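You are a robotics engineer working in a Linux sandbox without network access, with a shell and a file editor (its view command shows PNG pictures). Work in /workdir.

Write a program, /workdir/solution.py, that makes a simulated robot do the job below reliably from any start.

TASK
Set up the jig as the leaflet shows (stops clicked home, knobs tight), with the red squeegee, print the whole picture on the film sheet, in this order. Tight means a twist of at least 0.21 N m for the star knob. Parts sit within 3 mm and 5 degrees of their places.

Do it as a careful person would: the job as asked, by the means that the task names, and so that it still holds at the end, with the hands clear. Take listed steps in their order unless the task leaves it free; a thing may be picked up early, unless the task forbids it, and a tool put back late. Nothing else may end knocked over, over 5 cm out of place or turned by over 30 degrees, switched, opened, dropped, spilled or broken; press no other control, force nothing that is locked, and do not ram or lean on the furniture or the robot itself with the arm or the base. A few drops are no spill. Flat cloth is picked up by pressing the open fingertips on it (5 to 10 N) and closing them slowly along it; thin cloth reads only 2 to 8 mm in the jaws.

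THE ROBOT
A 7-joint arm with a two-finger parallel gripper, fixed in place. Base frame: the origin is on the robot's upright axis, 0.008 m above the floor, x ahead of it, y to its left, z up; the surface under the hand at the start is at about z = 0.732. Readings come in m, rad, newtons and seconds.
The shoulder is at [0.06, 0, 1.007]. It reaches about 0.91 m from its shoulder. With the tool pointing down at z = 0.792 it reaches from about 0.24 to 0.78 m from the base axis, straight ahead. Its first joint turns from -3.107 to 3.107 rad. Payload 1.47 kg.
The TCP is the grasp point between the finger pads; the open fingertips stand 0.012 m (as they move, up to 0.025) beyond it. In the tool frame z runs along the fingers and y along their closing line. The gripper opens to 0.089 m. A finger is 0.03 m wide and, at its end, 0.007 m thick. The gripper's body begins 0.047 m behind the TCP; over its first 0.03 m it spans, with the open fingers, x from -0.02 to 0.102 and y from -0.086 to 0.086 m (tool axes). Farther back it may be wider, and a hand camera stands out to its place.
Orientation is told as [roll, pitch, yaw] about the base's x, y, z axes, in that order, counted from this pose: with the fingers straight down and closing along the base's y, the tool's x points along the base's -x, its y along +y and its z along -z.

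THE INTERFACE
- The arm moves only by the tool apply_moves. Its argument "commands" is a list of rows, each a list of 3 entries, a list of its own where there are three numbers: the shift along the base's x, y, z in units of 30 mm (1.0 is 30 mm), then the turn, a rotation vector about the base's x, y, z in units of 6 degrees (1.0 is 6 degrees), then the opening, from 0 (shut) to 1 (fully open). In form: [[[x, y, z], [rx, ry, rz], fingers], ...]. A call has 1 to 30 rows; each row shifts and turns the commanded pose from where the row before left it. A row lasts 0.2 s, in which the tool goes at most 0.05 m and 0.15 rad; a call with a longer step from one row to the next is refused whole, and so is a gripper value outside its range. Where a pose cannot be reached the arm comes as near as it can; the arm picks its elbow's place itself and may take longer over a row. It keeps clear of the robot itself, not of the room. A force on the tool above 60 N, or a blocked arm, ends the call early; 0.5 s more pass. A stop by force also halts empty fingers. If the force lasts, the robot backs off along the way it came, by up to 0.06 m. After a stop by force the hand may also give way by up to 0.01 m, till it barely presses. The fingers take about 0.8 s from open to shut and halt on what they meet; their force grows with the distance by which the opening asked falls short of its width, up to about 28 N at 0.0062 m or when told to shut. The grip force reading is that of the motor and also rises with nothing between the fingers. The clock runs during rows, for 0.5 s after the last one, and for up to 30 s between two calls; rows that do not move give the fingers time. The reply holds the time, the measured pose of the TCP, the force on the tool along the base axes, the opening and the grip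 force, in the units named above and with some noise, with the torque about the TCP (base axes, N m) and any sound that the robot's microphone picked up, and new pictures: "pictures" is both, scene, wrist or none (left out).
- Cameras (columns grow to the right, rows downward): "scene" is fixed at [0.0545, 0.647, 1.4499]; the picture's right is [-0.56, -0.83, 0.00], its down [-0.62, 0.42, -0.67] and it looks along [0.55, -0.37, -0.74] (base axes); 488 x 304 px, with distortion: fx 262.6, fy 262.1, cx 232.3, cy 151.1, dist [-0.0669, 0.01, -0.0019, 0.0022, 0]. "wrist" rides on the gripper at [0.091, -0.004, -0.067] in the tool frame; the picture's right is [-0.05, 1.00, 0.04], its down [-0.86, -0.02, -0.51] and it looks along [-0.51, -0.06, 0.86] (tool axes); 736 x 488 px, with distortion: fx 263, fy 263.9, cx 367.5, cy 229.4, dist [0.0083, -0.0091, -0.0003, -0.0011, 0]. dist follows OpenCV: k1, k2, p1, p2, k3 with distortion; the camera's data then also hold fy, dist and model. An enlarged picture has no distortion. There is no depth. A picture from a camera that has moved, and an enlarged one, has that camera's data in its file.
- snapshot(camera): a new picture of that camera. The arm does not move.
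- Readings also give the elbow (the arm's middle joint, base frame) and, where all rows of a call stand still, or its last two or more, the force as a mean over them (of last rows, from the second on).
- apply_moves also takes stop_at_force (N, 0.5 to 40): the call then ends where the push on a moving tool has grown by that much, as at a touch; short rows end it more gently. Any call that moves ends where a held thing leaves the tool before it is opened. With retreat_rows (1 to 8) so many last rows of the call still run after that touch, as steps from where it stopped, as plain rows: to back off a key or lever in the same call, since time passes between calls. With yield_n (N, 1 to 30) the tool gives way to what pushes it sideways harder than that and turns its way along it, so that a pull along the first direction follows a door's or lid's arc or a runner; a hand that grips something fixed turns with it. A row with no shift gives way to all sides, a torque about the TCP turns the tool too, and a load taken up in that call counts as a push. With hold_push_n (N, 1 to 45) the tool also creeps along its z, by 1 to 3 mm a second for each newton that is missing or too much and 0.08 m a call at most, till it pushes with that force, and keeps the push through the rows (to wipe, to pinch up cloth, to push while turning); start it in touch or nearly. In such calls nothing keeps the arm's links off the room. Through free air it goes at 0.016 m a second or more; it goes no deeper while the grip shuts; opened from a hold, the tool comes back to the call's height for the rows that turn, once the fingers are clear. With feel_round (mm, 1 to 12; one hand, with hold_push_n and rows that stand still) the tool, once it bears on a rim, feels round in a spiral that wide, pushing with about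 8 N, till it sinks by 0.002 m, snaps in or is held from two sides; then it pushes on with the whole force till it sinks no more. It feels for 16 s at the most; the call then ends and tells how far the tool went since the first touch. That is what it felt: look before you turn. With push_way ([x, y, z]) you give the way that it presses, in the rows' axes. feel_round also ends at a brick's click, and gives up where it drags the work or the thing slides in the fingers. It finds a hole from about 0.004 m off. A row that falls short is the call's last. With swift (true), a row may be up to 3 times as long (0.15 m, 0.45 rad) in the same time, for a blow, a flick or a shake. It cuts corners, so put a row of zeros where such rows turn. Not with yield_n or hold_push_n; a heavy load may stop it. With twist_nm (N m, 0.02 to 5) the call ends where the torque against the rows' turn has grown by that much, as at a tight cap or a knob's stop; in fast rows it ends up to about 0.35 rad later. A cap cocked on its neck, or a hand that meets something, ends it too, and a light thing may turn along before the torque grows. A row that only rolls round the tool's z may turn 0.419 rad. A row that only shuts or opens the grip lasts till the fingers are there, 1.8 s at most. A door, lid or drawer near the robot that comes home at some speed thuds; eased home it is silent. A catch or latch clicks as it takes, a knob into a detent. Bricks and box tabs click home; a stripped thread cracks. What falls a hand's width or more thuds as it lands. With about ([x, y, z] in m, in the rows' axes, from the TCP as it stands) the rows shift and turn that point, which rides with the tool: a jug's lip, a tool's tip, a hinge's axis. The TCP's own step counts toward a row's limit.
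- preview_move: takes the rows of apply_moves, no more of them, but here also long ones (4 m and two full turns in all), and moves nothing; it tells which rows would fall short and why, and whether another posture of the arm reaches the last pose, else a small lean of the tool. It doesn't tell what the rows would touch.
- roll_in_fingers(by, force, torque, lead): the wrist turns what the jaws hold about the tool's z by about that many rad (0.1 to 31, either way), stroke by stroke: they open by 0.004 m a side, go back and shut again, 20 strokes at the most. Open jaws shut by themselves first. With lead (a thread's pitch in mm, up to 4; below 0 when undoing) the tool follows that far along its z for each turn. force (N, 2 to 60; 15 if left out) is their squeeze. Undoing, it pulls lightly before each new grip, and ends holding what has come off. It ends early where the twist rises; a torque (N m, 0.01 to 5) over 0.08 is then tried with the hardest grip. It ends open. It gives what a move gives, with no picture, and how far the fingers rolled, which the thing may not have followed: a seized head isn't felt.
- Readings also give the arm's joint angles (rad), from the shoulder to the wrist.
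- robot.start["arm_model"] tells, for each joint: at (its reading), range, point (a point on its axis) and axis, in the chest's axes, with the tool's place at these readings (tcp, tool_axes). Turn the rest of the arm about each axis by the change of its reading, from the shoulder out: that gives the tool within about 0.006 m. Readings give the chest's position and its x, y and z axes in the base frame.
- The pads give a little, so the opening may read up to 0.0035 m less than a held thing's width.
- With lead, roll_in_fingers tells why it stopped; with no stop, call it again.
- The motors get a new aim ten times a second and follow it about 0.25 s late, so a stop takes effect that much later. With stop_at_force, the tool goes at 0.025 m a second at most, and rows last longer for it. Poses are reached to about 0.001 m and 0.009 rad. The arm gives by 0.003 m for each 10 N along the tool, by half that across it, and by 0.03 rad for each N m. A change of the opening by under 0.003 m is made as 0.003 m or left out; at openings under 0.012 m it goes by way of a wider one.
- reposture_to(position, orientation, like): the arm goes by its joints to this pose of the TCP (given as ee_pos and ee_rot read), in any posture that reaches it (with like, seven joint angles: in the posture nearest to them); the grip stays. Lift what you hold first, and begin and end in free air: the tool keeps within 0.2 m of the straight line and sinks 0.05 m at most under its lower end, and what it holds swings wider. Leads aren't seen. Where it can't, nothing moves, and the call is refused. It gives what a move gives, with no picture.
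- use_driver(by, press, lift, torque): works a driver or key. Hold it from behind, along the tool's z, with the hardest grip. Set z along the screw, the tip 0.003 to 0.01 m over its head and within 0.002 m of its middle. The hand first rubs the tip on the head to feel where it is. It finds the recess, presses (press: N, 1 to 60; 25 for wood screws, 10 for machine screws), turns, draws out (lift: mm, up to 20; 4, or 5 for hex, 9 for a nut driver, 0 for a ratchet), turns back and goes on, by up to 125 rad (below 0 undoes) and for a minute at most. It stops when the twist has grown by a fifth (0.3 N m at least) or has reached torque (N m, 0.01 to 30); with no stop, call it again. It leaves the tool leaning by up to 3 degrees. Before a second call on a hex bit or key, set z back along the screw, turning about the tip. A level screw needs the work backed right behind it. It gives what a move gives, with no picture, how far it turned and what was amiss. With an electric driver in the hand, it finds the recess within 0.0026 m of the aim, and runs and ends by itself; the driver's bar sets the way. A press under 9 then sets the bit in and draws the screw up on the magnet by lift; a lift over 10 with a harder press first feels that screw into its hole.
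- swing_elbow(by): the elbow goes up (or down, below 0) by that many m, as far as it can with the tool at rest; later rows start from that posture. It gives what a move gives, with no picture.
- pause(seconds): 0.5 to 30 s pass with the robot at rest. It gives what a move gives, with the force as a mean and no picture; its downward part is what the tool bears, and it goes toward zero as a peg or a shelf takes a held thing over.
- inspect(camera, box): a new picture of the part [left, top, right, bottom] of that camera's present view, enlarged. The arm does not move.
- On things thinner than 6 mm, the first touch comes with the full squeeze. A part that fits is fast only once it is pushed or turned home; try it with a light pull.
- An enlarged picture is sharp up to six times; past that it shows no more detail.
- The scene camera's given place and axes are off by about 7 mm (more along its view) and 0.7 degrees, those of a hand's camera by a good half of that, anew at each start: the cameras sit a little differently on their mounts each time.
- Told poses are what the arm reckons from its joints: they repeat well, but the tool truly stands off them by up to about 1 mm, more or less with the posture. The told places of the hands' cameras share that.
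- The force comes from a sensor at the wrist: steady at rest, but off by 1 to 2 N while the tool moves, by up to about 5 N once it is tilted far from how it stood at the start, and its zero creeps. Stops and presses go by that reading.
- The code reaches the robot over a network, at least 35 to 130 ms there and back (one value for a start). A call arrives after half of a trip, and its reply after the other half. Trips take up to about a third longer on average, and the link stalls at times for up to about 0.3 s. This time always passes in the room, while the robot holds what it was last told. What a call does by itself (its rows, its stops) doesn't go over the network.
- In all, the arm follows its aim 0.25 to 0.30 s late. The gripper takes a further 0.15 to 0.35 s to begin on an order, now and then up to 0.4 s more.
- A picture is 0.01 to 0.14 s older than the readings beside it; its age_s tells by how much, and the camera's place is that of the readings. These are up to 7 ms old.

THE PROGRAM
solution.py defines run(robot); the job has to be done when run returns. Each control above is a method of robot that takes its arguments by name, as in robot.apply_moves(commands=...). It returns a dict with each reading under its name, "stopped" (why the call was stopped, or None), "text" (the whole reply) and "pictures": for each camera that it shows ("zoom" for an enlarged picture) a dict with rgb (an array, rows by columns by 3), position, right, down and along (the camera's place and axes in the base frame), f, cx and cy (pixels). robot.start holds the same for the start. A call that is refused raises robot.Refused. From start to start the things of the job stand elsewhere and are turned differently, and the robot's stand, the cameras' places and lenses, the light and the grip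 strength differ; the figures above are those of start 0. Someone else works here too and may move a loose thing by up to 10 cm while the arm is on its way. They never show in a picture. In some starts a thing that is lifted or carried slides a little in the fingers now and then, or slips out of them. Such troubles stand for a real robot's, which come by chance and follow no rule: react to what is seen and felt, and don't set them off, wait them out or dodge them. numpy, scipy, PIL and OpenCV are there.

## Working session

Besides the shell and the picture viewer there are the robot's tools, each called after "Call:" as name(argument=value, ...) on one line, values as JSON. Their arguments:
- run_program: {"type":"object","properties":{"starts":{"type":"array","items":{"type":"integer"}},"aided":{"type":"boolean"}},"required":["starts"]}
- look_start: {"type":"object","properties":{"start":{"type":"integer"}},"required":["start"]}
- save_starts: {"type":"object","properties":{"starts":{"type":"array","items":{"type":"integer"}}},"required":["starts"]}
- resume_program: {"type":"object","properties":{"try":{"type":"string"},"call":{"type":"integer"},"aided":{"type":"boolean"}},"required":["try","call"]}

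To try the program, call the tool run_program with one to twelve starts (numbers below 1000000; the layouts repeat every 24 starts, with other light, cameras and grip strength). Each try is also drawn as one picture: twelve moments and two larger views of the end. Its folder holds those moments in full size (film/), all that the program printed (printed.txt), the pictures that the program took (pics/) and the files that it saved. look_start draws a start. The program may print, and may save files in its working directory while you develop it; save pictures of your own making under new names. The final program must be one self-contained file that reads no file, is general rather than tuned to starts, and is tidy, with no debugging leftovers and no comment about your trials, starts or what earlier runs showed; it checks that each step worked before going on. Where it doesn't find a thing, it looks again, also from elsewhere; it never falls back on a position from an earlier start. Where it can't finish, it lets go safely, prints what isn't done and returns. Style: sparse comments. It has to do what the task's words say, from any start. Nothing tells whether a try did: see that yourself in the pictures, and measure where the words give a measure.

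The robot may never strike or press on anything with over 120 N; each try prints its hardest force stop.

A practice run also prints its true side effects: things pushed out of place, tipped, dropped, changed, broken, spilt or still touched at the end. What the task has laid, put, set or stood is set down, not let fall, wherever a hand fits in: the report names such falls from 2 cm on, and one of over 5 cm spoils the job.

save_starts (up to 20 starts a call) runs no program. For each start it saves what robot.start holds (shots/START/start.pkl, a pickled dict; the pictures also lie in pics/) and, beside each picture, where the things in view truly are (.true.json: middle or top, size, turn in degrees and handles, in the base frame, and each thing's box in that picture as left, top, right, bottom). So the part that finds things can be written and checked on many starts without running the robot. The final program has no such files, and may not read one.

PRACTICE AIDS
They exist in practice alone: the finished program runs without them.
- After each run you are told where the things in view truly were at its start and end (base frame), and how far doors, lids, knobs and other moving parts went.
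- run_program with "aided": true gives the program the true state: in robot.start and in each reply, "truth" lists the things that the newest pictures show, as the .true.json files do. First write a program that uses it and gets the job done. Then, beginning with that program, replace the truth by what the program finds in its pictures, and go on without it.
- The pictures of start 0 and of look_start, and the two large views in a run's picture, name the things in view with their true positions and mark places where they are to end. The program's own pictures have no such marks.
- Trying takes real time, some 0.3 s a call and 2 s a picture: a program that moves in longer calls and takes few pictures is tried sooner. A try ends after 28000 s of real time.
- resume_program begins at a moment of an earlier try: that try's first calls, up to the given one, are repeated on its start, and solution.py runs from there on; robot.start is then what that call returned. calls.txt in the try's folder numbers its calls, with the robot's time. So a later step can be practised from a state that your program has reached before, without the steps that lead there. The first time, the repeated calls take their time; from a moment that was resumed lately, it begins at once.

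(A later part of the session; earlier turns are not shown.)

```bash
cd /workdir && cat src/m_job.py
```

```text
class Mover:
    """Moving over the table without touching anything."""

    def __init__(self, robot):
        self.robot = robot
        self.arm = Arm(robot)
        self.kin = self.arm.kin
        self.eye = Eye(self.arm)
        self.hand = Hand(self.eye.bracket)
        self.jig = self.bench = None
        self.table = 0.75
        self.held = self.hold = self.origin = None

    def outline(self, width, held=None, hold=None):
        """The points of the hand, and of what it holds, in the tool frame."""
        points = self.hand.points(width)
        if held is None:
            return points
        extra = hold(held.points())
        return np.r_[points, np.c_[extra, np.zeros(len(extra))]]

    def room(self, tool, points, skip=(), floor=0.0):
        """The gap that these points of the hand leave to the things. They may come close to a floor so high above the table."""
        placed = tool(points[:, :3])
        above = np.min(placed[:, 2] - points[:, 3]) - self.table - floor
        if self.bench is None:
            return above - 0.12
        return self.bench.gap(placed, points[:, 3], (self.held, *skip), min(0.03, 10 * above))

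    def reach(self, tool, margin=0.09):
        """The joint angles for the pose if the arm gets there with its forearm clear, else None."""
        q = None if self.kin.overreach(tool, 0.008) else self.kin.solve(tool, margin)
        if q is None or self.bench is None:
            return q
        _, points, axes = self.kin.forward(q)
        wrist = self.kin.wrist(points, axes)
        forearm = np.linspace(wrist, wrist + axes[4] * ((points[3] - wrist) @ axes[4]), 12)
        skip = [self.held, *self.bench.all("column")]
        clear = wrist[2] > self.table + 0.08 and self.bench.gap(forearm, np.full(12, 0.075), skip) > 0
        return q if clear else None

    def is_clear(self, first, last, room):
        """Whether the hand and what it holds have that room all the way from these joint angles to those."""
        points = self.outline(self.arm.width, self.held, self.hold)
        path = np.linspace(first, last, int(np.abs(last - first) @ vec(45, 40, 30, 30, 15, 15, 8)) + 2)
        return all(self.room(self.kin.forward(q)[0], points, floor=0.024 + room) > room for q in path)

    def way(self, goal, opening):
        """Straight up, across by the joints at the lowest height that is clear, and straight down."""
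        arm, kin = self.arm, self.kin
        posture = kin.solve(goal, 0.0)
        for top in min(arm.aim.p[2], goal.p[2]) + np.arange(0, 0.42, 0.015) if posture is not None else ():
            a, b = (kin.drawn_in(pose.raised(max(0.0, top - pose.p[2]))) for pose in (arm.aim, goal))
            first, last = kin.solve(a, 0.0, arm.joints), kin.solve(b, 0.08, posture)
            if last is None or self.room(b, self.hand.points(opening), floor=0.03) < 0.008:
                continue
            if self.is_clear(arm.joints if first is None else first, last, 0.014):
                return top, last
        raise Failed("no clear way")

    def climb(self, a, b):
        """Goes up or down from a to b, nearer to the shoulder where the arm is too short."""
        path = [self.arm.aim]
        for pose in self.arm.line(a, b, 0.025 if self.held else 0.035):
            path += self.arm.line(path[-1], self.kin.drawn_in(pose))
        return self.arm.follow(path[1:], 1)

    def travel(self, goal, opening=None):
        """Goes to the pose; the fingers take the opening before the hand comes down."""
        arm = self.arm
        arm.lift_elbow()
        top, joints = self.way(goal, arm.width if opening is None else opening)
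        stopped = self.climb(arm.aim, arm.aim.raised(top - arm.aim.p[2])) if top > arm.aim.p[2] else None
        if not stopped or stopped == OUT_OF_REACH:
            stopped = arm.glide(joints) if self.is_clear(arm.joints, joints, 0.005) else "no clear way"
        if not stopped and opening not in (None, arm.opening):
            arm.jaws(opening)
        stopped = stopped or self.climb(Pose([*goal.p[:2], arm.aim.p[2]], arm.aim.R), goal)
        if stopped or norm(arm.pose.p - goal.p) > 0.015:
            raise Failed(f"the arm did not arrive ({stopped})")
        if arm.catch_up():
            arm.move(goal, rest=1)

    def nearest(self, tools, points, room, skip=()):
        """Of these poses, one that has room and is reached with little turning of the wrist; the earlier the better."""
        costs = []
        for k, tool in enumerate(tools):
            q = self.reach(tool) if self.room(tool, points, skip) > room else None
            if q is not None:
                costs.append((abs(q[6] - self.arm.joints[6]) + 6 * k / len(tools), k))
        if not costs:
            raise Failed("the hand has no room there")
        return tools[min(costs)[1]]

    def poke(self, point, shifts=(), skip=()):
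        """Brings the shut fingertips over the point, with room to shift on. Returns the tool's pose that has them on it."""
        tools, points = [], self.hand.points(0.0)
        for lean, k in itertools.product((0, 0.15, -0.15, 0.3, -0.3), range(8)):
            R = tool_axes(self.jig.yaw + k * np.pi / 4, lean)
            tools.append(Pose(point + 0.008 * UP - R @ vec(-0.013 * np.sign(lean), 0, tip_reach(0)), R))
        for shift in itertools.accumulate(shifts):
            tools = [tool for tool in tools if self.room(tool.shifted(shift), points, skip) > 0.003]
        tool = self.nearest(tools, points, 0.003)
        self.travel(tool.raised(0.01), 0.0)
        return tool.raised(-0.008)

    def press(self, tool, force, step=0.002):
        """Presses down toward the pose. Returns how far above it the tool was stopped."""
        self.arm.move(tool.raised(-0.006 - 0.0005 * force), step, stop_at_force=force)
        return self.arm.height_over(tool)


class Looker(Mover):
    """Finding the things."""

    searches = 0

    def look(self):
        view = self.eye.look()
        return self.bench.balance(view) if self.bench else view

    def zoom(self, point, radius):
        return self.bench.balance(self.eye.zoom(point, radius))

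    def hover(self, place):
        """Puts the camera there, looking down."""
        bearing = self.kin.bearing(place)
        for lean, roll in itertools.product((0.45, 0.2, 0.0, 0.7, -0.2), (0, 1.2, -1.2, 2.4, -2.4)):
            tool = self.eye.tool_for(place, tool_axes(bearing + np.pi + roll, lean))
            if self.room(tool, self.hand.points(OPEN), floor=0.04) > 0.015 and self.reach(tool, 0.2) is not None:
                return self.travel(tool, OPEN)
        raise Failed("no pose to look from")

    def look_down(self, place):
        self.hover(place)
        return self.look()

    def views_from(self, places):
        for place in places:
            try:
                yield self.look_down(place)
            except Failed:
                continue

    def find_jig(self):
        z = 0.758
        hints = [spot_jig(view, z) for view in (View(self.robot.start["pictures"]["scene"]), self.eye.lens)]
        spots = [pose.p for _, pose in sorted(hints, key=lambda hint: -hint[0])]
        spots += [self.kin.shoulder + 0.45 * level(bearing) for bearing in (0.3, -0.4, 1.0, -1.1)]
        for view in self.views_from(vec(spot[0], spot[1], z + 0.36) for spot in spots):
            guess = spot_jig(view, z)[1]
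            fits = [fit_jig([view], guess * flip, (8, 4, 2)) for flip in (Pose(), Pose([-0.016, 0, 0], rz(np.pi)))]
            jig, _, share = max(fits, key=lambda fit: fit[2])
            if share > 0.85:
                views = [view, *self.views_round(jig)]
                if self.calibrate(views, jig):
                    return views
        raise Failed("the jig is not to be seen")

    def views_round(self, jig):
        self.table = jig.p[2] - PLATE_HEIGHT
        yaw = self.kin.bearing(jig.p) + np.pi
        for roll, x, y, h, lean in ((-1.4, 0.02, 0.05, 0.16, 0), (-2.5, 0.06, -0.03, 0.16, 0), (-0.1, 0.03, 0, 0.18, -0.2),
                                    (1.4, 0.02, -0.05, 0.16, 0), (2.5, 0.05, 0.03, 0.16, 0)):
            tool = Pose(jig([x, y, h]), tool_axes(yaw + roll, lean))
            if self.kin.solve(tool) is not None:
                self.travel(tool)
                yield self.look()

    def calibrate(self, views, jig, felt=False):
        """Pictures from all round fix both the jig's pose and the camera's true place. Returns whether they agree."""
        jig, calibration, share = fit_jig(views, jig, (14, 6, 3, 2), felt)
        log('jig', share, jig.p, jig.yaw, calibration.mount.p, turn_of(calibration.mount.R), calibration.offsets, jig_truth(jig))
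        if share > 0.85:
            self.jig, self.eye.calibration, self.table = jig, calibration, jig.p[2] - PLATE_HEIGHT
            leaflets = self.bench.all("leaflet") if self.bench else []
            self.bench = Bench(jig, self.kin.shoulder)
            self.bench.things += leaflets
        return share > 0.85

    def find_leaflet(self):
        for roll, y in ((2.75, 0.03), (2.5, -0.03), (-2.6, 0)):
            place = self.jig([0.04, y, 0.28])
            tool = Pose(place, tool_axes(self.kin.bearing(place) + np.pi + roll, -0.5))
            if not self.bench.all("leaflet") and self.reach(tool) is not None:
                self.travel(tool)
                self.bench.find_leaflet(self.look())
        if not self.bench.all("leaflet"):
            raise Failed("the leaflet is not to be seen")

    def survey(self):
        views = self.find_jig()
        self.find_leaflet()
        height = self.press(self.poke(self.jig([0.13, 0, 0])), 3)
        log('plate', height, self.arm.force)
        if abs(height) > 0.006 or not self.calibrate(views, self.jig.raised(height), True):
            raise Failed("the jig is not where it was seen")
        places = ((0.05, 0.37), (0.25, -0.12), (0.22, -0.40), (-0.06, -0.45), (-0.14, -0.18))
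        views = [*self.views_from(self.jig([x, y, 0.31]) for x, y in places), self.bench.balance(views[0])]
        squeegee = self.bench.find_squeegee(views)
        if squeegee:
            views += self.views_from([squeegee.pose.p + 0.28 * UP])
            self.bench.find_squeegee(views[-1:])
        for view in views:
            self.bench.update(view)
        for kind, count in {"squeegee": 1, **PARTS}.items():
            if len(self.bench.all(kind)) < count and not self.search(kind, count) and kind not in ROUND:
                raise Failed(f"no {kind} is to be seen")

    def search(self, kind, count=1):
        """Looks over the table bit by bit, beginning under the hand. Returns whether so many loose ones are found."""
        height, hunches = 0.24 if kind in ROUND else 0.3, []
        here = vec(*self.arm.pose.p[:2], self.jig.p[2] + height)
        self.searches += 1
        offset = 0.04 * level(2.4 * self.searches) * (self.searches > 1)
        places = [self.jig([x, y, height]) + offset for x in (-0.13, 0.06, 0.25) for y in np.arange(-0.58, 0.6, 0.185)]
        for view in self.views_from(sorted(places + [here], key=lambda p: norm(p - here))):
            if kind not in ROUND:
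                self.locate(kind, view)
            hunches += [t for t in self.bench.update(view) if t.kind == kind and kind in ROUND]
            if len(self.bench.loose(kind)) >= count:
                return True
        return self.follow_up(hunches)

    def follow_up(self, hunches):
        """Looks closely at what might be a part, the likeliest first. Returns whether one of them is."""
        tried = self.bench.all(*ROUND)
        for thing in sorted(hunches, key=lambda t: -t.quality)[:15]:
            if all(norm(t.pose.p - thing.pose.p) > 0.015 for t in tried):
                tried.append(thing)
                thing.fallen = True
                try:
                    self.hover(thing.pose.p + 0.21 * UP)
                    self.refit(thing)
                except Failed:
                    thing.quality = 0.0
        best = max((t for t in tried if t in hunches), key=lambda t: t.quality, default=None)
        if best and best.quality:
            self.bench.things.append(best)
        return best in self.bench.things

    def locate(self, kind, first):
        """Measures from several sides how a large thing lies, if the view shows one that is not yet known."""
        patch = self.bench.stray_patch(self.bench.stray_shot(first, kind))
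        if not patch:
            return
        view = next(self.views_from([patch[0] + 0.28 * UP]), first)
        middle, yaw = self.bench.stray_patch(self.bench.stray_shot(view, kind)) or patch
        middles = [view.on_level(view.project(middle), self.table + height) for height in (0.01, 0.035, 0.06, 0.085)]
        views = [view, *self.views_aslant(Thing(kind, Pose(middles[2], rz(yaw))))]
        shots = [self.bench.stray_shot(view, kind) for view in views]
        thing = max((fit for middle in middles for fit in fit_fallen(shots, middle, yaw)), key=lambda fit: fit.quality)
        shots = [shot.only(self.bench.unhidden(shot.view, thing)) for shot in shots]
        thing.quality = fit_outline(shots, thing, (0.003, 0.002, 0.001), least=0.5, **ANYHOW)
        log('located', kind, round(thing.quality, 2), len(shots), (self.jig.local(thing.pose.p) * 1000).round(), thing.pose.R[2].round(2), off_truth(self, thing))
        if thing.quality > 0.5:
            thing.fallen = True
            self.bench.things.append(thing)

    def views_aslant(self, thing):
        for side in thing.pose.yaw + np.arange(4) * np.pi / 2:
            try:
                self.travel(self.vantage(thing, 0.33, lambda way: abs(wrap(heading(way) - side)) < 0.5), OPEN)
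                yield self.look() if thing.kind == "screen" else self.zoom(thing.pose.p, 0.16)
            except Failed:
                continue

    def fit(self, thing, farthest=0.005, **freedom):
        """A copy of the thing, fitted to a new picture; the share of it in view; and that picture."""
        view = self.zoom(thing.pose.p, 0.035) if thing.kind in ROUND else self.look()
        shot, fits = Shot(view, thing.kind, self.bench.unhidden(view, thing)), []
        reaches = [0.005, 0.002, 0.001]
        while reaches[0] <= farthest and not any(fit.quality > 0.85 for fit in fits):
            fits.append(Thing(thing.kind, thing.pose))
            fits[-1].quality = fit_outline([shot], fits[-1], reaches, **freedom)
            reaches.insert(0, 2 * reaches[0])
        new = max(fits, key=lambda fit: fit.quality)
        if thing.kind != "screen":
            new.quality = min(new.quality, shot.cover(new)[1])
        log('fit', thing.kind, round(new.quality, 2), round(shot.cover(thing)[0], 2), ((new.pose.p - thing.pose.p) * 1000).round(1), round(norm(turn_of(new.pose.R @ thing.pose.R.T)), 2), off_truth(self, new))
        return new, shot.cover(thing)[0], view

    def refit(self, thing):
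        if thing.kind in ROUND:
            view = self.zoom(thing.pose.p, 0.035)
            shot = Shot(view, thing.kind, self.bench.unhidden(view, thing))
            new = fit_round(shot, view.project(thing.pose.p), self.bench.ground(thing.pose.p))
            log('fit', thing.kind, round(new.quality, 2), 'z', new.pose.R[2, 2].round(1), ((new.pose.p - thing.pose.p) * 1000).round(1), off_truth(self, new))
        elif thing.kind == "squeegee" and not (thing.fallen or thing.lying):
            new, _, view = self.fit(thing, 0.02, move=rocking_move, spread=(0.002, 0.002, 0.02, 0.1))
        else:
            new, _, view = self.fit(thing, 0.01)
        if new.quality < (0.42 if thing.fallen else 0.55):
            thing.quality = 0.0
            raise Failed(f"the {thing.kind} is not where it was")
        self.bench.shift(thing, new)
        return view

    def recheck(self, thing):
        """Sees that the thing has not been moved, as far as it shows from here. Returns its fit and the picture."""
        new, shown, view = self.fit(thing)
        aside = norm(np.cross(new.pose.p - thing.pose.p, unit(thing.pose.p - view.pose.p)))
        if shown > 0.4 and (new.quality < 0.45 or aside > (0.003 if thing.kind in ROUND else 0.005)):
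            thing.quality = 0.0
            raise Failed(f"the {thing.kind} is not where it was")
        return new, view

    def vantage(self, thing, distance, wanted):
        """A pose from which the camera has a free, slanting view of the thing."""
        tools = []
        for slope, k in itertools.product((0.85, 1.05, 0.65, 1.3), range(16)):
            way = np.cos(slope) * level(k * np.pi / 8) + np.sin(slope) * UP
            ray = thing.pose.p + np.arange(0.02, 0.2, 0.004)[:, None] * way
            if wanted(way) and self.bench.gap(ray, np.full(len(ray), 0.008), [thing]) > 0:
                tools.append(self.eye.tool_for(thing.pose.p + distance * way, tool_axes(heading(-way), slope - 0.95)))
        return self.nearest(tools, self.hand.points(OPEN), 0.015)

    def find_hole(self, thing, view):
        """Tells a part's ends apart: the hole shows as a dark spot amid one of them."""
        seen = thing
        if thing.lying:
            try:
                tool = self.vantage(thing, 0.22, lambda way: abs(way @ thing.pose.R[:, 2]) > 0.47)
            except Failed:
                return
            self.travel(tool, OPEN)
            seen, view = self.recheck(thing)
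        end = np.sign(seen.pose.local(view.pose.p)[2])
        xs = np.arange(-28, 29) * 0.25 * MM
        face = view.plan(seen.pose * Pose([0, 0, ROUND[thing.kind][1] / 2 * end]), xs, xs)[0].mean(2)
        face, r = cv2.GaussianBlur(face, (0, 0), 1.5), np.hypot(xs[:, None], xs)
        share = np.percentile(face[r < 0.0025], 15) / np.percentile(face[(r > 0.0045) & (r < 0.006)], 25)
        thing.way_known = share < 0.7 or 0.9 < share < 1.2 or thing.failures > 1
        if thing.way_known and (share < 0.8) == (end > 0):
            thing.pose = thing.pose * Pose(R=TOOL_DOWN)
        log('hole', share, way_truth(thing))

    def find(self, kind):
        """A loose thing of this kind, as it is seen now from above. What has fallen on the jig comes first."""
        def rank(t):
            on_jig = within(*self.jig.local(t.pose.p)[:2], PLATE, 0.01)
            return t.failures + max(0, 0.8 - t.quality) + norm(t.pose.p - self.arm.pose.p) - 3 * on_jig

        for _ in range(5):
            if not self.bench.loose(kind) and not self.search(kind):
                break
            thing = min(self.bench.loose(kind), key=rank)
            place = thing.pose.p + (0.21 if kind in ROUND else 0.28) * UP + 0.04 * bool(thing.failures) * level(2 * thing.failures)
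            thing.quality = min(thing.quality, 0.8)
            self.bench.update(self.look_down(place))
            if thing in self.bench.things and not (thing.fallen and thing.failures > 1):
                try:
                    view = self.refit(thing)
                    if not thing.way_known and (kind == "stop" or kind == "knob" and not thing.lying):
                        self.find_hole(thing, view)
                    if kind == "screen" and not thing.way_known:
                        raise Failed("the ink's end is not to be told")
                    return thing
                except Failed:
                    thing.failures += 1
            if thing.failures > 1 or thing not in self.bench.things:
                self.bench.forget(thing)
                if kind not in ROUND and len(self.bench.all(kind)) < PARTS.get(kind, 1):
                    self.locate(kind, self.look())
        raise Failed(f"no {kind} is clearly seen")
```

```bash
cd /workdir && cat src/n_handle.py; cat src/k_eye.py
```

```text
class Handler(Looker):
    """Taking things and putting them down."""

    def strain(self, tool, points, skip, least):
        """What it costs to have the hand there, as tight places and stretched joints do."""
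        room = self.room(tool, points, skip)
        q = self.reach(tool) if room > least else None
        if q is None:
            return np.inf
        return 200 * max(0.0, 0.006 - room) + 0.05 * abs(q[6]) + max(0.0, 0.7 - q[3]) + 2 * max(0.0, 0.35 - abs(q[5]), q[3] - 2.8)

    def effort(self, thing, grip, skip=()):
        """What it costs to take the thing with this grip; sets how wide the fingers open for it."""
        least = np.inf
        for slack, extra in ((0.014, 0), (0.007, 0.4)):
            if extra < least:
                cost = extra + self.strain(grip.tool(thing.pose), self.hand.points(grip.width + slack), [thing, *skip], 0.002)
                if cost < least:
                    least, grip.opening = cost, grip.width + slack
        return grip.cost + least

    def best_grip(self, thing, grips, most):
        best = None
        for grip in sorted(grips, key=lambda g: g.cost):
            effort = self.effort(thing, grip) if grip.cost < most else np.inf
            if effort < most:
                most, best = effort, grip
        return best

    def choose(self, thing, grips, places, most=3.0):
        """The best grip and place that go together, or None. places(grip) gives poses for the thing."""
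        best = None
        for grip in sorted(grips, key=lambda g: g.cost):
            effort = self.effort(thing, grip) if grip.cost < most else np.inf
            for place in places(grip) if effort < most else ():
                cost = effort + self.strain(grip.tool(place), self.hand.points(grip.width + 0.009), [thing], 0.0015)
                cost += 0.03 * norm(turn_of(place.R @ thing.pose.R.T))
                if cost < most:
                    most, best = cost, (grip, place)
        return best

    def tight_grip(self, thing):
        """The rough grip that leaves the hand most room."""
        def badness(x):
            grip = rough_grip(thing, *x)
            tool = grip.tool(thing.pose)
            room = self.room(tool, self.hand.points(grip.width + 0.007), [thing])
            possible = room > 0.002 and self.reach(tool) is not None
            return grip.cost + 500 * (max(0.0, 0.005 - room) + self.kin.overreach(tool, 0.009)) + 2 * (not possible)

        bounds = [(-np.pi, np.pi), (-0.8, 0.9)] + [(-1, 1)] * 3
        for seed in range(0 if thing.kind == "screen" else 3):
            grip = rough_grip(thing, *differential_evolution(badness, bounds, maxiter=45, popsize=10, polish=False,
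                                                             seed=seed + 4 * thing.failures).x)
            if self.effort(thing, grip) < np.inf:
                return grip
        return None

    def turned(self, grip, pose, count=12):
        """The pose turned about the upright in steps that square the hand with the jig."""
        first = self.jig.yaw - tool_yaw(grip.tool(pose).R)
        return [Pose(pose.p, rz(first + k * 2 * np.pi / count) @ pose.R) for k in range(count)]

    def free_places(self, thing, axes):
        """For each bare spot of the table within easy reach, the best first: the poses that the thing has room in there."""
        def has_room(pose):
            return self.bench.gap(pose(points), np.zeros(len(points)), [thing]) > 0.015 and self.bench.bears(pose(points))

        spots, points, rise = [], thing.points(), Thing(thing.kind, Pose(R=axes)).rest_height
        for x, y in itertools.product(np.arange(-0.12, 0.32, 0.025), np.arange(-0.6, 0.55, 0.025)):
            spot = self.bench.top([x, y, 0])
            if 0.3 < self.kin.radius(spot) < 0.68:
                gap = self.bench.gap(spot[None], np.zeros(1), [thing], 0.08)
                if gap > 0.035:
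                    spots.append((0.1 * norm(spot - thing.pose.p) + 0.1 * abs(self.kin.radius(spot) - 0.5) - gap, spot))
        for _, spot in sorted(spots, key=lambda s: s[0])[:40]:
            yield list(filter(has_room, (Pose(spot + rise * UP, rz(k * np.pi / 6) @ axes) for k in range(12))))

    def take(self, thing, grip):
        arm, tool = self.arm, grip.tool(thing.pose)
        thing.failures += 1
        self.travel(tool.shifted(0.038 * unit(UP - tool.R[2, 1] * tool.R[:, 1] * (not grip.rough))), grip.opening)
        if thing.failures % 2:
            self.recheck(thing)
        thing.bad_grips.append(tool.R)
        if arm.move(tool, 0.005, rest=1, stop_at_force=6) and arm.height_over(tool) > 0.003:
            raise Failed(f"the fingers met something beside the {thing.kind}")
        arm.jaws(0.0)
        if not (0.012 if grip.rough else grip.width - 0.0045) < arm.width < grip.width + 0.003:
            arm.jaws(max(grip.opening, arm.width + 0.006))
            raise Failed(f"the fingers missed the {thing.kind}")
        self.held, self.hold = thing, slide(grip.hold, arm.pose.inv() * tool)
        self.origin = thing.pose
        thing.failures, thing.bad_grips = 0, []

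    def check_grip(self):
        if self.arm.width < 0.008:
            raise Failed(f"the {self.held.kind} slipped out")

    def has_slid(self):
        """Sees how a large thing sits between the pads. Small ones show too little, and are felt into place."""
        thing, tool = self.held, self.arm.pose
        self.check_grip()
        if thing.kind in ROUND:
            return False
        thing.pose = tool * self.hold
        new = self.fit(thing, 0.04, spread=(0.002, 0.0003, 0.002, 0.003, 0.05, 0.003),
                       move=lambda _, x: tool * Pose(x[:3], turn(x[3:6])) * self.hold)[0]
        hold = slide(self.hold, tool.inv() * new.pose * self.hold.inv())
        shift = np.linalg.norm(hold(thing.corners) - self.hold(thing.corners), axis=1).max()
        log('slid', shift, off_truth(self, thing))
        if new.quality < 0.6 or shift < 0.004:
            return False
        thing.pose, self.hold = tool * hold, hold
        return True

    def carry(self, place, height, look=True):
        """Brings the held thing that high above the place. Returns the tool's pose that has it at the place."""
        for _ in range(3):
            self.travel((place * self.hold.inv()).raised(height))
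            if not (look and self.has_slid()):
                return place * self.hold.inv()
        raise Failed(f"the {self.held.kind} keeps sliding in the fingers")

    def release(self, place):
        thing = self.held
        self.arm.jaws(self.arm.width + 0.009)
        thing.pose, thing.fallen, self.held = place, False, None
        self.arm.rise(0.045)
        return thing

    def set_down(self, place, look=True):
        self.press(self.carry(place, 0.06 if self.held.kind in ("screen", "squeegee") else 0.03, look), 4, 0.003)
        self.check_grip()
        self.release(place)

    def nudges(self, thing):
        """Where the fingertips may come down, and how they go on: a round part is drawn by its top, a long one pushed by its end."""
        pose, axis = thing.pose, thing.corners.max(0).argmax()
        if thing.kind in ROUND:
            for way in heading(pose.R[:, 2]) + vec(0, np.pi) if thing.lying else pose.yaw + np.arange(8) * np.pi / 4:
                yield pose.p + thing.rest_height * UP, [0.025 * level(way)]
            return
        for way, slant in itertools.product(heading(pose.R[:, axis]) + vec(0, np.pi), (0, 0.7, -0.7)):
            spot = pose.p - (thing.corners.max() + 0.022) * level(way)
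            spot[2] = max(self.bench.ground(spot) + 0.0025, pose.p[2] - 0.012)
            yield spot, [0.018 * level(way), 0.06 * level(way + slant)]

    def nudge(self, thing):
        """Moves a thing that leaves the fingers no room toward the open."""
        def openness(nudge):
            there = top + sum(nudge[1])
            return self.bench.gap(there, np.zeros(len(top)), [thing]) + 0.1 * norm(there.mean(0) - self.jig.p) + self.bench.bears(there)

        arm, top = self.arm, thing.pose(thing.points())
        top[:, 2] = top[:, 2].max()
        nudges = sorted(self.nudges(thing), key=openness, reverse=True)
        for spot, shifts in nudges[:len(nudges) // 3 + 1]:
            try:
                tool = self.poke(spot, shifts, [thing])
            except Failed:
                continue
            if thing.kind in ROUND:
                self.press(tool, 4)
                arm.push(5, shifts[0])
            else:
                arm.through([tool.shifted(sum(shifts[:k])) for k in range(3)], 0.004, stop_at_force=6)
            arm.rise(0.04)
            return self.bench.forget(thing)
        raise Failed(f"no way to take the {thing.kind}")

    def rearrangements(self, thing):
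        """Grips that get a thing nearer to standing right, or at least away, each with the axes that it will rest in."""
        grip = self.best_grip(thing, righting_grips(thing), 2.5 if thing.kind == "squeegee" else 1.5)
        if grip:
            yield grip, grip.axes
        grip = thing.kind != "squeegee" and (self.best_grip(thing, plain_grips(thing), 1.5) or self.tight_grip(thing))
        if grip:
            yield grip, thing.pose.R if thing.kind in ROUND else grip.axes

    def make_room(self, thing, neighbours=True):
        """Moves the thing to a bare place where a working grip can be taken; else moves what hems it in."""
        def good(pose):
            there = Thing(thing.kind, pose)
            grips = [g for g in working_grips(there) or righting_grips(there) if g.cost < 0.1 or thing.kind == "squeegee"]
            return there.upside_down or any(self.effort(there, g, [thing]) < g.cost + 0.4 for g in grips)

        points, grip = thing.points(), None
        for grip, axes in self.rearrangements(thing):
            for places in self.free_places(thing, axes):
                places = list(filter(good, places))
                plan = self.choose(thing, [grip], lambda _: places, np.inf)
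                if plan:
                    self.take(thing, grip)
                    return self.set_down(plan[1], look=not grip.rough)
        near = [(t.distance(thing.pose(points)).min(), k, t) for k, t in enumerate(self.bench.all("bar", *ROUND))
                if not t.fixed and t is not thing]
        thing.failures += 1
        if neighbours and not grip and near and min(near)[0] < 0.05 and thing.failures % 4:
            return self.make_room(min(near)[2], False)
        return self.nudge(thing)

    def fetch(self, kind, places):
        """Takes up a thing of this kind so that it can go to one of places(thing, grip). Returns that place."""
        for _ in range(4):
            thing = self.find(kind)
            on_film = thing.lying and within(*self.jig.local(thing.pose.p)[:2], FILM, 0.02)
            grips = [] if kind == "stop" and (on_film or not thing.way_known) else working_grips(thing)
            plan = self.choose(thing, grips, lambda grip: places(thing, grip))
            if plan:
                self.take(thing, plan[0])
                return plan[1]
            self.make_room(thing)
        raise Failed(f"no way to take the {kind}")

    def put_aside(self):
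        """Sets the held thing down where it was taken, or else at a bare place."""
        thing, points = self.held, self.hand.points(self.arm.width + 0.007)
        thing.way_known = False
        for place in itertools.chain([self.origin], *self.free_places(thing, self.origin.R)):
            if self.strain(place * self.hold.inv(), points, [thing], 0.0005) < np.inf:
                return self.set_down(place)
        raise Failed(f"no place to set the {thing.kind} down")

    def let_go(self):
        """Puts back what is still held, or looks where it fell, and lifts the hand clear."""
        arm, thing = self.arm, self.held
        arm.jaws(arm.opening)
        if thing and arm.width < 0.008:
            self.bench.forget(thing)
            self.held = None
            arm.jaws(0.016)
        arm.rise(0.06 if arm.pose.p[2] < self.table + 0.11 else 0.0)
        if self.held:
            self.put_aside()
        elif thing:
            self.search(thing.kind, len(self.bench.loose(thing.kind)) + 1)
class Eye:
    def __init__(self, arm):
        self.arm = arm
        self.calibration = Calibration()
        self.lens = View(arm.robot.start["pictures"]["wrist"], arm)
        self.bracket = arm.pose.inv() * self.lens.told

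    def camera(self, tool):
        return tool * self.bracket * self.calibration.mount

    def tool_for(self, place, axes):
        """The tool's pose that puts the camera at this place."""
        return Pose(place - self.camera(Pose(R=axes)).p, axes)

    def look(self):
        return View(self.arm.robot.snapshot(camera="wrist")["pictures"]["wrist"], self.arm, self.calibration)

    def zoom(self, point, radius):
        pixels = self.lens.project(point + radius * np.r_[np.eye(3), -np.eye(3)], self.camera(self.arm.pose))
        size = self.lens.size
        half = size / 2 * np.clip((np.ptp(pixels, axis=0) / size).max(), 1 / 6, 0.95)
        middle = np.clip(pixels.mean(0), half, size - half)
        box = [int(v) for v in np.r_[middle - half, middle + half]]
        return View(self.arm.robot.inspect(camera="wrist", box=box)["pictures"]["zoom"], self.arm, self.calibration)
```

```bash
cd /workdir && cat dev/ds.py dev/ev.py dev/one.py; sed -n 1,60p dev/col.py; grep -n "tint\|balance\|\.table" src/g_bench.py src/c_view.py
```

```text
exec(open('/workdir/dev/lib.py').read())
import re,collections,multiprocessing
def log(*a): pass
def states(run):
    return [(int(m[1]),m[0]) for m in re.findall(r'STATE (s\d+) after call (\d+)',open(run+'/log.txt').read())]
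def bench_for(v):
    run=os.path.dirname(v.name); n=int(v.name[-8:-4]); S=states(run); s=([x for x in S if x[0]<n] or S[:1])[-1]
    d=pickle.load(open(f'{run}/{s[1]}.state','rb')); B=Bench(v.J,vec(.06,0,1.007)); B.colours=d['colours']; B.things=[]
    for k,p,R,q,size,f,wk in d['things']:
        t=Thing(k,Pose(p,R),q,size); t.fixed=f
        if f or k=='squeegee': B.things.append(t)
    T=[]
    for t in v.d['truth']:
        k=t['name'].split()[-1]; t['kind']=k; t['c']=np.array(t['centre'])
        if k in PIECES and k!='leaflet' and not any(o.kind==k and o.fixed and norm((o.pose.p-t['c'])[:2])<.01 for o in B.things):
            T.append(t)
            if k=='bar' and t['tilt']<5: B.things.append(Thing(k,Pose(t['c'],rz(np.radians(t['yaw']+90)))))
            if k=='screen' and t['tilt']<5: B.things.append(Thing(k,Pose(t['c'],rz(np.radians(t['yaw']+90)))))
    B.balance(v); return B,T
def index(runs):
    W=[];Z=[];seen=set()
    for r in runs:
      for f in sorted(glob.glob(f'/workdir/runs/{r}_*/i*.pkl')):
        d=pickle.load(open(f,'rb')); who=d['who']
        if d.get('cam')=='scene' or not d.get('truth') or 'find_jig' in who: continue
        key=(os.path.dirname(f),d['kind'],tuple((d['p']*50).round()),tuple(sorted(tuple((np.array(t['centre'])*100).round()) for t in d['truth'])))
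        if key in seen: continue
        seen.add(key)
        if d['kind']=='wrist' and 'look_down' in who and 'print' not in who and 'locate' not in who: W.append(f)
        elif who.split('/')[-1] in('refit','recheck','sits','has_slid'): Z.append((f,who))
    return W,Z
if __name__=='__main__' and sys.argv[0].endswith('ds.py'):
    W,Z=index(sys.argv[1:]); pickle.dump((W,Z),open('/workdir/dev/index.pkl','wb')); print(len(W),len(Z),collections.Counter(w.split('/')[-1] for _,w in Z))
import os; os.environ['OMP_NUM_THREADS']=os.environ['OPENBLAS_NUM_THREADS']='1'
exec(open('/workdir/dev/ds.py').read())
cv2.setNumThreads(1)
# ev.py kinds stride
W,Z=pickle.load(open('/workdir/dev/index.pkl','rb')); kinds=sys.argv[1].split(',')
def crop(v,p,t,label,z=2,h=48):
    c=v.project(p); M=np.float32([[z,0,h-z*c[0]],[0,z,h-z*c[1]]]); a=np.ascontiguousarray(cv2.warpAffine(255*(v.rgb/255)**.7,M,(2*h,2*h)).astype(np.uint8))
    if t: dots(a,(v.project(t.pose(t.outline(v,16)[0]))-c)*z+h,(0,255,0),.5)
    cv2.putText(a,label,(1,10),0,.36,(0,0,255),1); cv2.putText(a,v.name.split('/')[-2].replace('_start',':')[1:]+':'+v.name[-8:-4].lstrip('0'),(1,2*h-3),0,.36,(0,0,255),1); return a
def one(f):
    v=load(f); B,T=bench_for(v); out=[]
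    for kind in kinds:
        t0=time.time(); shot=Shot(v,kind,B.open_to(v,kind)); found=[t for t in B.spot(shot) if B.in_sight(v,t)]; out.append((kind,'time',time.time()-t0,None,None))
        mine=[t for t in T if t['kind']==kind]
        for t in mine:
            c=t['c']; x=Thing(kind,Pose(c)); px=v.project(c+.013*np.r_[np.eye(3),-np.eye(3)])
            if not(v.shows(px,4).all() and norm((c-v.pose.p)[:2])<1.1*(v.pose.p[2]-c[2]) and all(B.in_sight(v,Thing(kind,Pose(c+d))) for d in .007*np.r_[np.eye(3)[:2],-np.eye(3)[:2]])): continue
            if min(norm((v.J.local(c)-h)[:2]) for h in STUDS+PINS)<.004: continue
            near=[o for o in found if norm(o.pose.p-c)<.007]; b=max(near,key=lambda o:o.quality) if near else None; q=b.quality if b else 0
            out.append((kind,'true',q,(f[:-9],tuple((c*200).round())),crop(v,c,b,f"{q:.2f} t{t['tilt']}") if q<=.62 else None))
        for o in found:
            if o.quality>.5 and all(norm(o.pose.p-t['c'])>.007 for t in mine):
                out.append((kind,'false',o.quality,(f[:-9],tuple((o.pose.p*50).round())),crop(v,o.pose.p,o,f'F{o.quality:.2f} {o.pose.R[2,2]:.1f}')))
    return out
with multiprocessing.Pool(2) as P: R=[x for o in P.map(one,W[::int(sys.argv[2])],4) for x in o]
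C=[]
for k in kinds:
    tr_=[x for x in R if x[:2]==(k,'true')]; fa=[x for x in R if x[:2]==(k,'false')]; q=np.array([x[2] for x in tr_])
    print(k,len(q),'missed',(q<=.62).sum(),'zero',(q==0).sum(),'pct',np.percentile(q,[10,25,50]).round(2),'false>.62',sum(x[2]>.62 for x in fa),'>.5',len(fa),'t',np.mean([x[2] for x in R if x[:2]==(k,'time')]).round(2))
    n=96//len(kinds)
    C+=list({x[3]:x[4] for x in tr_ if x[4] is not None}.values())[:2*n//3]+list({x[3]:x[4] for x in sorted(fa,key=lambda x:-x[2]) if x[2]>.6}.values())[:n//3]
show(C,16)
exec(open('/workdir/dev/ds.py').read())
# one.py kind run:start:n ...
kind=sys.argv[1]; C=[]
for a in sys.argv[2:]:
    r,s,n=map(int,a.split(':')); v=load(f'/workdir/runs/{r:03d}_start{s}/i{n:04d}.pkl'); B,T=bench_for(v); shot=Shot(v,kind,B.open_to(v,kind)); found=list(B.spot(shot))
    for t in T:
        if t['kind']==kind and v.shows(v.project(t['c'])[None])[0]:
            c=t['c']; b=min(found,key=lambda o:norm(o.pose.p-c)) if found else None
            if b and b.quality>.7 and norm(b.pose.p-c)<.004: continue
            e=fit_round(shot,v.project(c),B.ground(c))
            print(a,(v.J.local(c)*1000).round(),'tilt',t['tilt'],'found',b and (round(b.quality,2),((b.pose.p-c)*1000).round(),b.pose.R[2,2].round(1)),'direct',round(e.quality,2),((e.pose.p-c)*1000).round(),e.pose.R[2,2].round(1))
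            z=3500/v.scale(c); p=v.project(c); M=np.float32([[z,0,130-z*p[0]],[0,z,130-z*p[1]]])
            im=np.ascontiguousarray(cv2.warpAffine(255*(v.rgb/255)**.7,M,(260,260)).astype(np.uint8)); dots(im,(v.project(e.pose(e.outline(v,60)[0]))-p)*z+130,(0,255,0),.7)
            C+=[im,cv2.warpAffine(shot.tint*85*shot.valid,M,(260,260))]
show(C,6)
exec(open('/workdir/dev/lib.py').read())
# colours of things in the saved starts' wrist pictures -> dev/col.pkl : {start: (table, {kind: median rgb})}, montage
def one(s):
    st=pickle.load(open(f'/workdir/shots/{s}/start.pkl','rb')); v=View(st['pictures']['wrist']); T=json.load(open(f'/workdir/shots/{s}/pics/000_wrist.true.json'))['things']
    out={}; ring=[]; crops={}
    for t in T:
        k=t['name'].split()[-1]; l,u,r,d=t.get('box',(0,0,0,0))
        if k in ROUND and l>12 and u>12 and r<724 and d<476 and d<380:
            big=v.rgb[u-10:d+10,l-10:r+10]; ring+=[big[0],big[-1],big[:,0],big[:,-1]]
    if not ring: return
    v.table=np.median(np.concatenate(ring),0)
    for t in T:
        k=t['name'].split()[-1]; l,u,r,d=t.get('box',(0,0,0,0))
        if k in (*ROUND,'squeegee','bar'):
            c=np.array(t['centre'])+(0.03*UP if k=='squeegee' else 0); x,y=(v.project(c) if k not in ROUND else vec((l+r)/2,(u+d)/2)).round().astype(int)
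            if 20<x<716 and 20<y<330:
                out.setdefault(k,[]).append((np.median(v.rgb[y-3:y+4,x-3:x+4].reshape(-1,3),0),np.median(tint(v,k)[y-3:y+4,x-3:x+4]))); crops.setdefault(k,v.rgb[y-12:y+12,x-12:x+12])
    return v.table,{k:(np.median([a for a,_ in x],0),np.median([b for _,b in x])) for k,x in out.items()},crops
D={int(s):one(s) for s in os.listdir('/workdir/shots') if s.isdigit()}; D={s:d for s,d in D.items() if d}
pickle.dump(D,open('/workdir/dev/col.pkl','wb')); print(len(D)); ims=[]
for k in (*ROUND,'squeegee','bar'):
    L=sorted((d[1][k][1],s) for s,d in D.items() if k in d[1]); print(k,len(L),np.percentile([a for a,_ in L],[5,10,25,50,90]).round(2),[(s,round(float(a),2)) for a,s in L[:7]])
    ims+=[cv2.resize(D[s][2][k],(48,48)) for _,s in L[:12]+L[12::len(L)//12][:10]+L[-2:]]
show(ims,24)
src/g_bench.py:78:    def balance(self, view):
src/g_bench.py:86:        view.table = self.colours.get(enlarged, self.colours.get(False, np.median(view.rgb, (0, 1))))
src/g_bench.py:161:        plan, xs, ys = self.plan(view, shot.tint * shot.valid, middle, 0.002)
src/c_view.py:103:    def find_edges(self, pixels, normals, reach, tint=None, top=1.0):
src/c_view.py:104:        """Along each normal, the place within reach where the light, or else the tint, drops most steeply, and how steeply."""
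src/c_view.py:112:        if tint is None:
src/c_view.py:115:            tint = np.minimum(self.sample(tint, spots), top)
src/c_view.py:116:            slope = drop(tint) + np.abs(drop(np.log(light))) * np.minimum(ndimage.maximum_filter1d(tint, 7), 1)
```

```bash
cd /workdir && cat src/g_bench.py
```

```text
PARTS = {"screen": 1, "bar": 2, "stop": 3, "spacer": 4, "knob": 4}
BENCH = (-0.215, 0.46), (-0.74, 0.70)


class Bench:
    """What is known to be on the table."""

    def __init__(self, jig, shoulder):
        self.top = jig.raised(-PLATE_HEIGHT)
        self.things = [Thing("jig", jig), Thing("wall", self.top), Thing("column", Pose(shoulder))]
        self.colours = {}

    def all(self, *kinds):
        return [t for t in self.things if t.kind in kinds]

    def loose(self, kind):
        return [t for t in self.all(kind) if not t.fixed]

    def forget(self, *things):
        self.things = [t for t in self.things if t not in things]

    def ground(self, point, but=None):
        """The height of whatever a small part at this place would rest on."""
        z = self.top.p[2]
        for thing in self.all("jig", "screen", "bar"):
            x, y, _ = thing.pose.local(point)
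            for box in BOXES[thing.kind]:
                if thing is not but and np.ptp(box[0]) > 0.01 and within(x, y, box[:2]):
                    z = max(z, thing.pose.p[2] + box[2][1])
        return z

    def bears(self, points):
        x, y, _ = self.top.local(points).T
        return within(x, y, BENCH, -0.05).all()

    def gap(self, points, room, skip=(), most=0.03):
        """The least distance from the points to the things, less the room that each point asks for."""
        for thing in self.things:
            if thing not in skip:
                corners = thing.pose(thing.corners)
                outside = np.maximum(corners.min(0) - points, points - corners.max(0)).max(1)
                near = outside - room < most
                if near.any():
                    most = min(most, np.min(thing.distance(points[near]) - room[near]))
        return most

    def plain(self, view, kinds, grow=0.004):
        """The pixels that neither the hand nor things of these kinds take up."""
        valid = view.clear > 0
        for thing in self.all(*kinds):
            valid &= ~thing.mask(view, grow)
        return valid

    def open_to(self, view, kind):
        """The pixels where nothing stands that has a colour like this kind's."""
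        alike = {"stop": ("squeegee", "holder"), "spacer": ("holder",)}.get(kind, ())
        valid = self.plain(view, ("leaflet", *alike), 0.002)
        for thing in self.all(kind):
            if thing.fixed:
                valid &= ~thing.mask(view, 0.002)
        return valid

    def unhidden(self, view, thing, skip=()):
        """The pixels where neither the hand nor another thing is in front of this thing."""
        points, first = (thing.corners, 0.005) if thing.kind in ROUND else (thing.points(), 0.012)
        points = thing.pose(points[::len(points) // 80 + 1])
        rays = points + np.arange(first, 0.15, 0.003)[:, None, None] * unit(view.pose.p - points)
        valid = self.open_to(view, thing.kind)
        for other in self.things:
            if other not in (thing, *skip) and (thing.kind, other.kind) != ("squeegee", "holder"):
                valid &= ~other.mask(view, 0.0015, other.distances(rays.reshape(-1, 3)).min(1)[:len(other.pieces)] < 0)
        return valid

    def in_sight(self, view, thing):
        ray = thing.pose.p + np.arange(0, 0.15, 0.004)[:, None] * unit(view.pose.p - thing.pose.p)
        return all(t.distance(ray).min() > 0 for t in self.all("squeegee", "holder", "screen", "jig") if t is not thing)

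    def balance(self, view):
        """Gives the view the table's colour, from itself or else from the last such picture that showed it."""
        pixels = np.stack(np.meshgrid(*[np.arange(4, n, 8) for n in view.size.astype(int)]), -1).reshape(-1, 2)
        x, y, _ = self.top.local(view.on_level(pixels, self.top.p[2])).T
        bare = self.plain(view, set(PIECES) - {"wall", "column"})[pixels[:, 1], pixels[:, 0]] & within(x, y, BENCH, -0.06)
        enlarged = not view.dist.any()
        if bare.sum() > 300:
            self.colours[enlarged] = np.median(view.rgb[pixels[bare, 1], pixels[bare, 0]], 0)
        view.table = self.colours.get(enlarged, self.colours.get(False, np.median(view.rgb, (0, 1))))
        return view

    def plan(self, view, image, height, cell):
        xs, ys = (np.arange(*span, cell) for span in BENCH)
        plan, valid = view.plan(self.top.raised(height), xs, ys, image)
        eye = self.top.local(view.pose.p)
        steep = np.hypot(xs[:, None] - eye[0], ys - eye[1]) < 1.3 * (eye[2] - height)
        return plan * (valid & steep), xs, ys

    def find_leaflet(self, view):
        """Its eight drawings on white give its place."""
        u, v = (grid.ravel() for grid in np.meshgrid(np.arange(0.008, 0.28, 0.014), np.arange(-0.19, 0.195, 0.014)))
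        darkness = {0.056: (1, 0.8, 0.35, 0.45), 0.178: (0.3, 0.45, 0.45, 1)}
        pattern = -sum(dark * within(u - row, v - column, centred(0.056, 0.072, 0)[:2])
                       for row in darkness for column, dark in zip((-0.142, -0.047, 0.047, 0.142), darkness[row]))
        pattern[within(u, v, ((0.017, 0.103), (-0.185, -0.1)))] = -1
        light = cv2.GaussianBlur(view.light, (0, 0), view.f[0] / 80)
        slope = turn([0, -np.pi / 3, 0])

        def scores(spots, yaw, size):
            pixels = view.project(self.top(spots[:, None] + size * np.c_[u, v, 0 * u] @ (rz(yaw) @ slope).T))
            shown = view.shows(pixels) + 1e-6
            a, b = (shown * (t - np.sum(t * shown, 1, keepdims=True) / shown.sum(1, keepdims=True))
                    for t in (view.sample(light, pixels), pattern))
            return np.sum(unit(a) * unit(b), 1) * np.minimum(shown.mean(1) / 0.7, 1)

        def misfit(x):
            return (x[3] - 1.07) ** 2 - scores(vec([x[0], x[1], 0]), *x[2:])[0]

        spots = np.array(list(itertools.product(np.arange(0.2, 0.42, 0.012), np.arange(-0.25, 0.25, 0.012), [0])))
        guesses = [np.r_[spots[scores(spots, yaw, size).argmax(), :2], yaw, size]
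                   for yaw in np.arange(-0.35, 0.36, 0.07) for size in (1.0, 1.07, 1.14)]
        fit = min((minimize(misfit, x, method="Nelder-Mead") for x in sorted(guesses, key=misfit)[:3]), key=lambda r: r.fun)
        log('leaflet', fit.x, fit.fun)
        if fit.fun < -0.55:
            self.forget(*self.all("leaflet"))
            self.things.append(Thing("leaflet", self.top * Pose([*fit.x[:2], 0], rz(fit.x[2]) @ slope), size=fit.x[3]))

    def spot_screen(self, shot):
        def paint(x, y):
            return 1.5 * within(x + middle, y, MESH) - 0.5 * within(x + middle, y, MESH, 0.02)

        middle = np.mean(MESH[0])
        teal = (ramp(shot.image, 0.55, 0.85) - 0.3) * self.plain(shot.view, ("bar", "leaflet"))
        score, x, y, yaw = best_match(*self.plan(shot.view, teal, 0.01, 0.005), paint, 0.175, np.radians(np.arange(0, 180, 3)))
        if score > 0.2:
            ground = PLATE_HEIGHT + STRIP_HEIGHT if within(x, y, PLATE) else 0.0
            yield fit_screen([shot], self.top * Pose([x, y, ground + 0.0125], rz(yaw)))

    def find_squeegee(self, views):
        """Only its top shows red at that height from every side. It stands in its holder."""
        def paint(x, y):
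            top = BOXES["squeegee"][0][:2]
            return 1.4 * within(x, y, top) - 0.4 * within(x, y, top, 0.012)

        shots = [Shot(view, "squeegee") for view in views]
        red, seen = 1, 0
        for shot in shots:
            plan, xs, ys = self.plan(shot.view, shot.image + 1, 0.105, 0.003)
            red, seen = np.minimum(red, np.where(plan > 0, plan - 1, 1)), seen + (plan > 0)
        score, x, y, yaw = best_match(red * (seen >= min(2, len(views))), xs, ys, paint, 0.1, np.radians(np.arange(-90, 90, 2)))
        if score < 0.3:
            return None
        squeegee = Thing("squeegee", self.top * Pose([x, y, 0.057], rz(yaw)))
        squeegee.quality = fit_outline(shots, squeegee, (0.008, 0.004, 0.002))
        log('squeegee', score, squeegee.quality, self.top.local(squeegee.pose.p))
        self.forget(*self.all("squeegee", "holder"))
        self.things += [squeegee, Thing("holder", squeegee.pose.raised(-0.057))]
        return squeegee

    def spot_round(self, shot):
        view, kind = shot.view, shot.kind
        radius, height = ROUND[kind]
        middle = 0.6 * height
        plan, xs, ys = self.plan(view, shot.tint * shot.valid, middle, 0.002)
        for i, j in patches(plan, radius / 0.002)[:10]:
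            spot = self.top([xs[i], ys[j], middle])
            pixel = view.project(spot)
            grounds = {self.ground(view.on_level(pixel, spot[2] + h)) for h in (0, PLATE_HEIGHT, 0.046)}
            fits = [fit_round(shot, pixel, ground) for ground in grounds]
            fits = [t for t, ground in zip(fits, grounds) if abs(self.ground(t.pose.p) - ground) < 0.004]
            yield from sorted(fits, key=lambda t: -t.quality)[:1]

    def spot_bars(self, shot):
        def paint(x, y):
            return 1.5 * within(x, y, top) - 0.5 * within(x, y, top, 0.006)

        view, top = shot.view, BOXES["bar"][0][:2]
        plan, xs, ys = self.plan(view, ((shot.image - 0.5) * shot.valid).astype(np.float32), 0.009, 0.003)
        for _ in range(2):
            if (plan > 0).sum() < 300:
                return
            _, x, y, yaw = best_match(plan + 0.6 * np.maximum(plan, 0), xs, ys, paint, 0.125, np.radians(np.arange(0, 180, 3)))
            bar = Thing("bar", self.top * Pose([x, y, 0.0045], rz(yaw)))
            plain = shot.only(self.unhidden(view, bar, self.loose("bar")))
            edges = fit_outline([plain], bar, (0.008, 0.003, 0.002), least=0.5)
            bar.quality = edges * min(1, plain.cover(bar)[1] / 0.8) * min(1, shot.cover(bar)[0] / 0.8)
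            yield bar
            q = (np.stack(np.meshgrid(xs, ys, [0], indexing="ij"), -1)[:, :, 0] - [x, y, 0]) @ rz(yaw)
            plan[within(q[..., 0], q[..., 1], top, 0.003)] = -0.5

    def spot(self, shot):
        return {"bar": self.spot_bars, "screen": self.spot_screen}.get(shot.kind, self.spot_round)(shot)

    def stray_shot(self, view, kind):
        """The view without the known things that have this kind's colour."""
        alike = ("stop", "holder") if kind == "squeegee" else ("bar",)
        return Shot(view, kind, self.plain(view, ("leaflet", *alike), 0.003))

    def stray_patch(self, shot):
        """The middle and the way of the largest patch of the colour, if it is large; else None."""
        plan, xs, ys = self.plan(shot.view, shot.image * shot.valid, 0.025, 0.003)
        solid = ndimage.binary_opening(plan > 0.8)
        labels = ndimage.label(ndimage.binary_dilation(solid, iterations=8))[0] * solid
        sizes = np.bincount(labels[solid], minlength=1)
        if sizes.max() < 130:
            return None
        (i, j), (a, b), angle = cv2.minAreaRect(np.argwhere(labels == sizes.argmax()).astype(np.float32))
        return self.top([xs[0] + 0.003 * i, ys[0] + 0.003 * j, 0.025]), self.top.yaw + np.radians(angle + 90 * (b > a))

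    def update(self, view):
        """Takes in the loose parts that the view shows and drops those that are gone. Returns the doubtful ones."""
        doubtful = []
        for kind, count in PARTS.items():
            if len(self.all(kind)) - len(self.loose(kind)) == count:
                self.forget(*self.loose(kind))
                continue
            shot, seen = Shot(view, kind, self.open_to(view, kind)), []
            spotted = [t for t in self.spot(shot) if self.in_sight(view, t)]
            doubtful += [t for t in spotted if t.quality <= 0.64]
            for new in [t for t in spotted if t not in doubtful]:
                apart = {"bar": 0.03, "screen": np.inf}.get(kind, 0.014)
                same = [t for t in self.all(kind) if norm((t.pose.p - new.pose.p)[:2]) < apart]
                old = same[0] if same else new
                if not same:
                    self.things.append(new)
                    log('   new', kind, (self.top.local(new.pose.p) * 1000).round(), round(new.quality, 2), new.pose.R[2, 2].round())
                elif not old.fixed and not old.fallen:
                    if new.quality > old.quality or new.quality > 0.8 and norm(old.pose.p - new.pose.p) > 0.004:
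                        self.shift(old, new)
                seen.append(old)
            for old in self.loose(kind):
                if old not in seen and self.in_sight(view, old):
                    nearer = [t.mask(view) for t in self.all("squeegee", "holder", *ROUND) if t is not old]
                    shown, colour = shot.cover(old, np.any(nearer, 0))
                    if shown > {"bar": 0.45, "screen": 0.85}.get(kind, 0.7) and colour < (0.6 if kind == "bar" else 0.3):
                        log('   gone', kind, (self.top.local(old.pose.p) * 1000).round(), shown, colour)
                        self.forget(old)
        return doubtful

    @staticmethod
    def shift(old, new):
        """Gives a known thing its newly measured pose, keeping which way round it is."""
        axis = 0 if old.kind == "bar" else 2
        agree = old.pose.R[:, axis] @ new.pose.R[:, axis]
        old.way_known = new.way_known or old.way_known and abs(agree) > 0.9 and norm(old.pose.p - new.pose.p) < 0.014
        flip = np.diag([-1.0, -1, 1]) if old.kind == "bar" else np.diag([1.0, -1, -1])
        old.pose = Pose(new.pose.p, new.pose.R @ flip) if agree < 0 and (old.kind == "bar" or old.way_known) else new.pose
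        old.quality = new.quality
```

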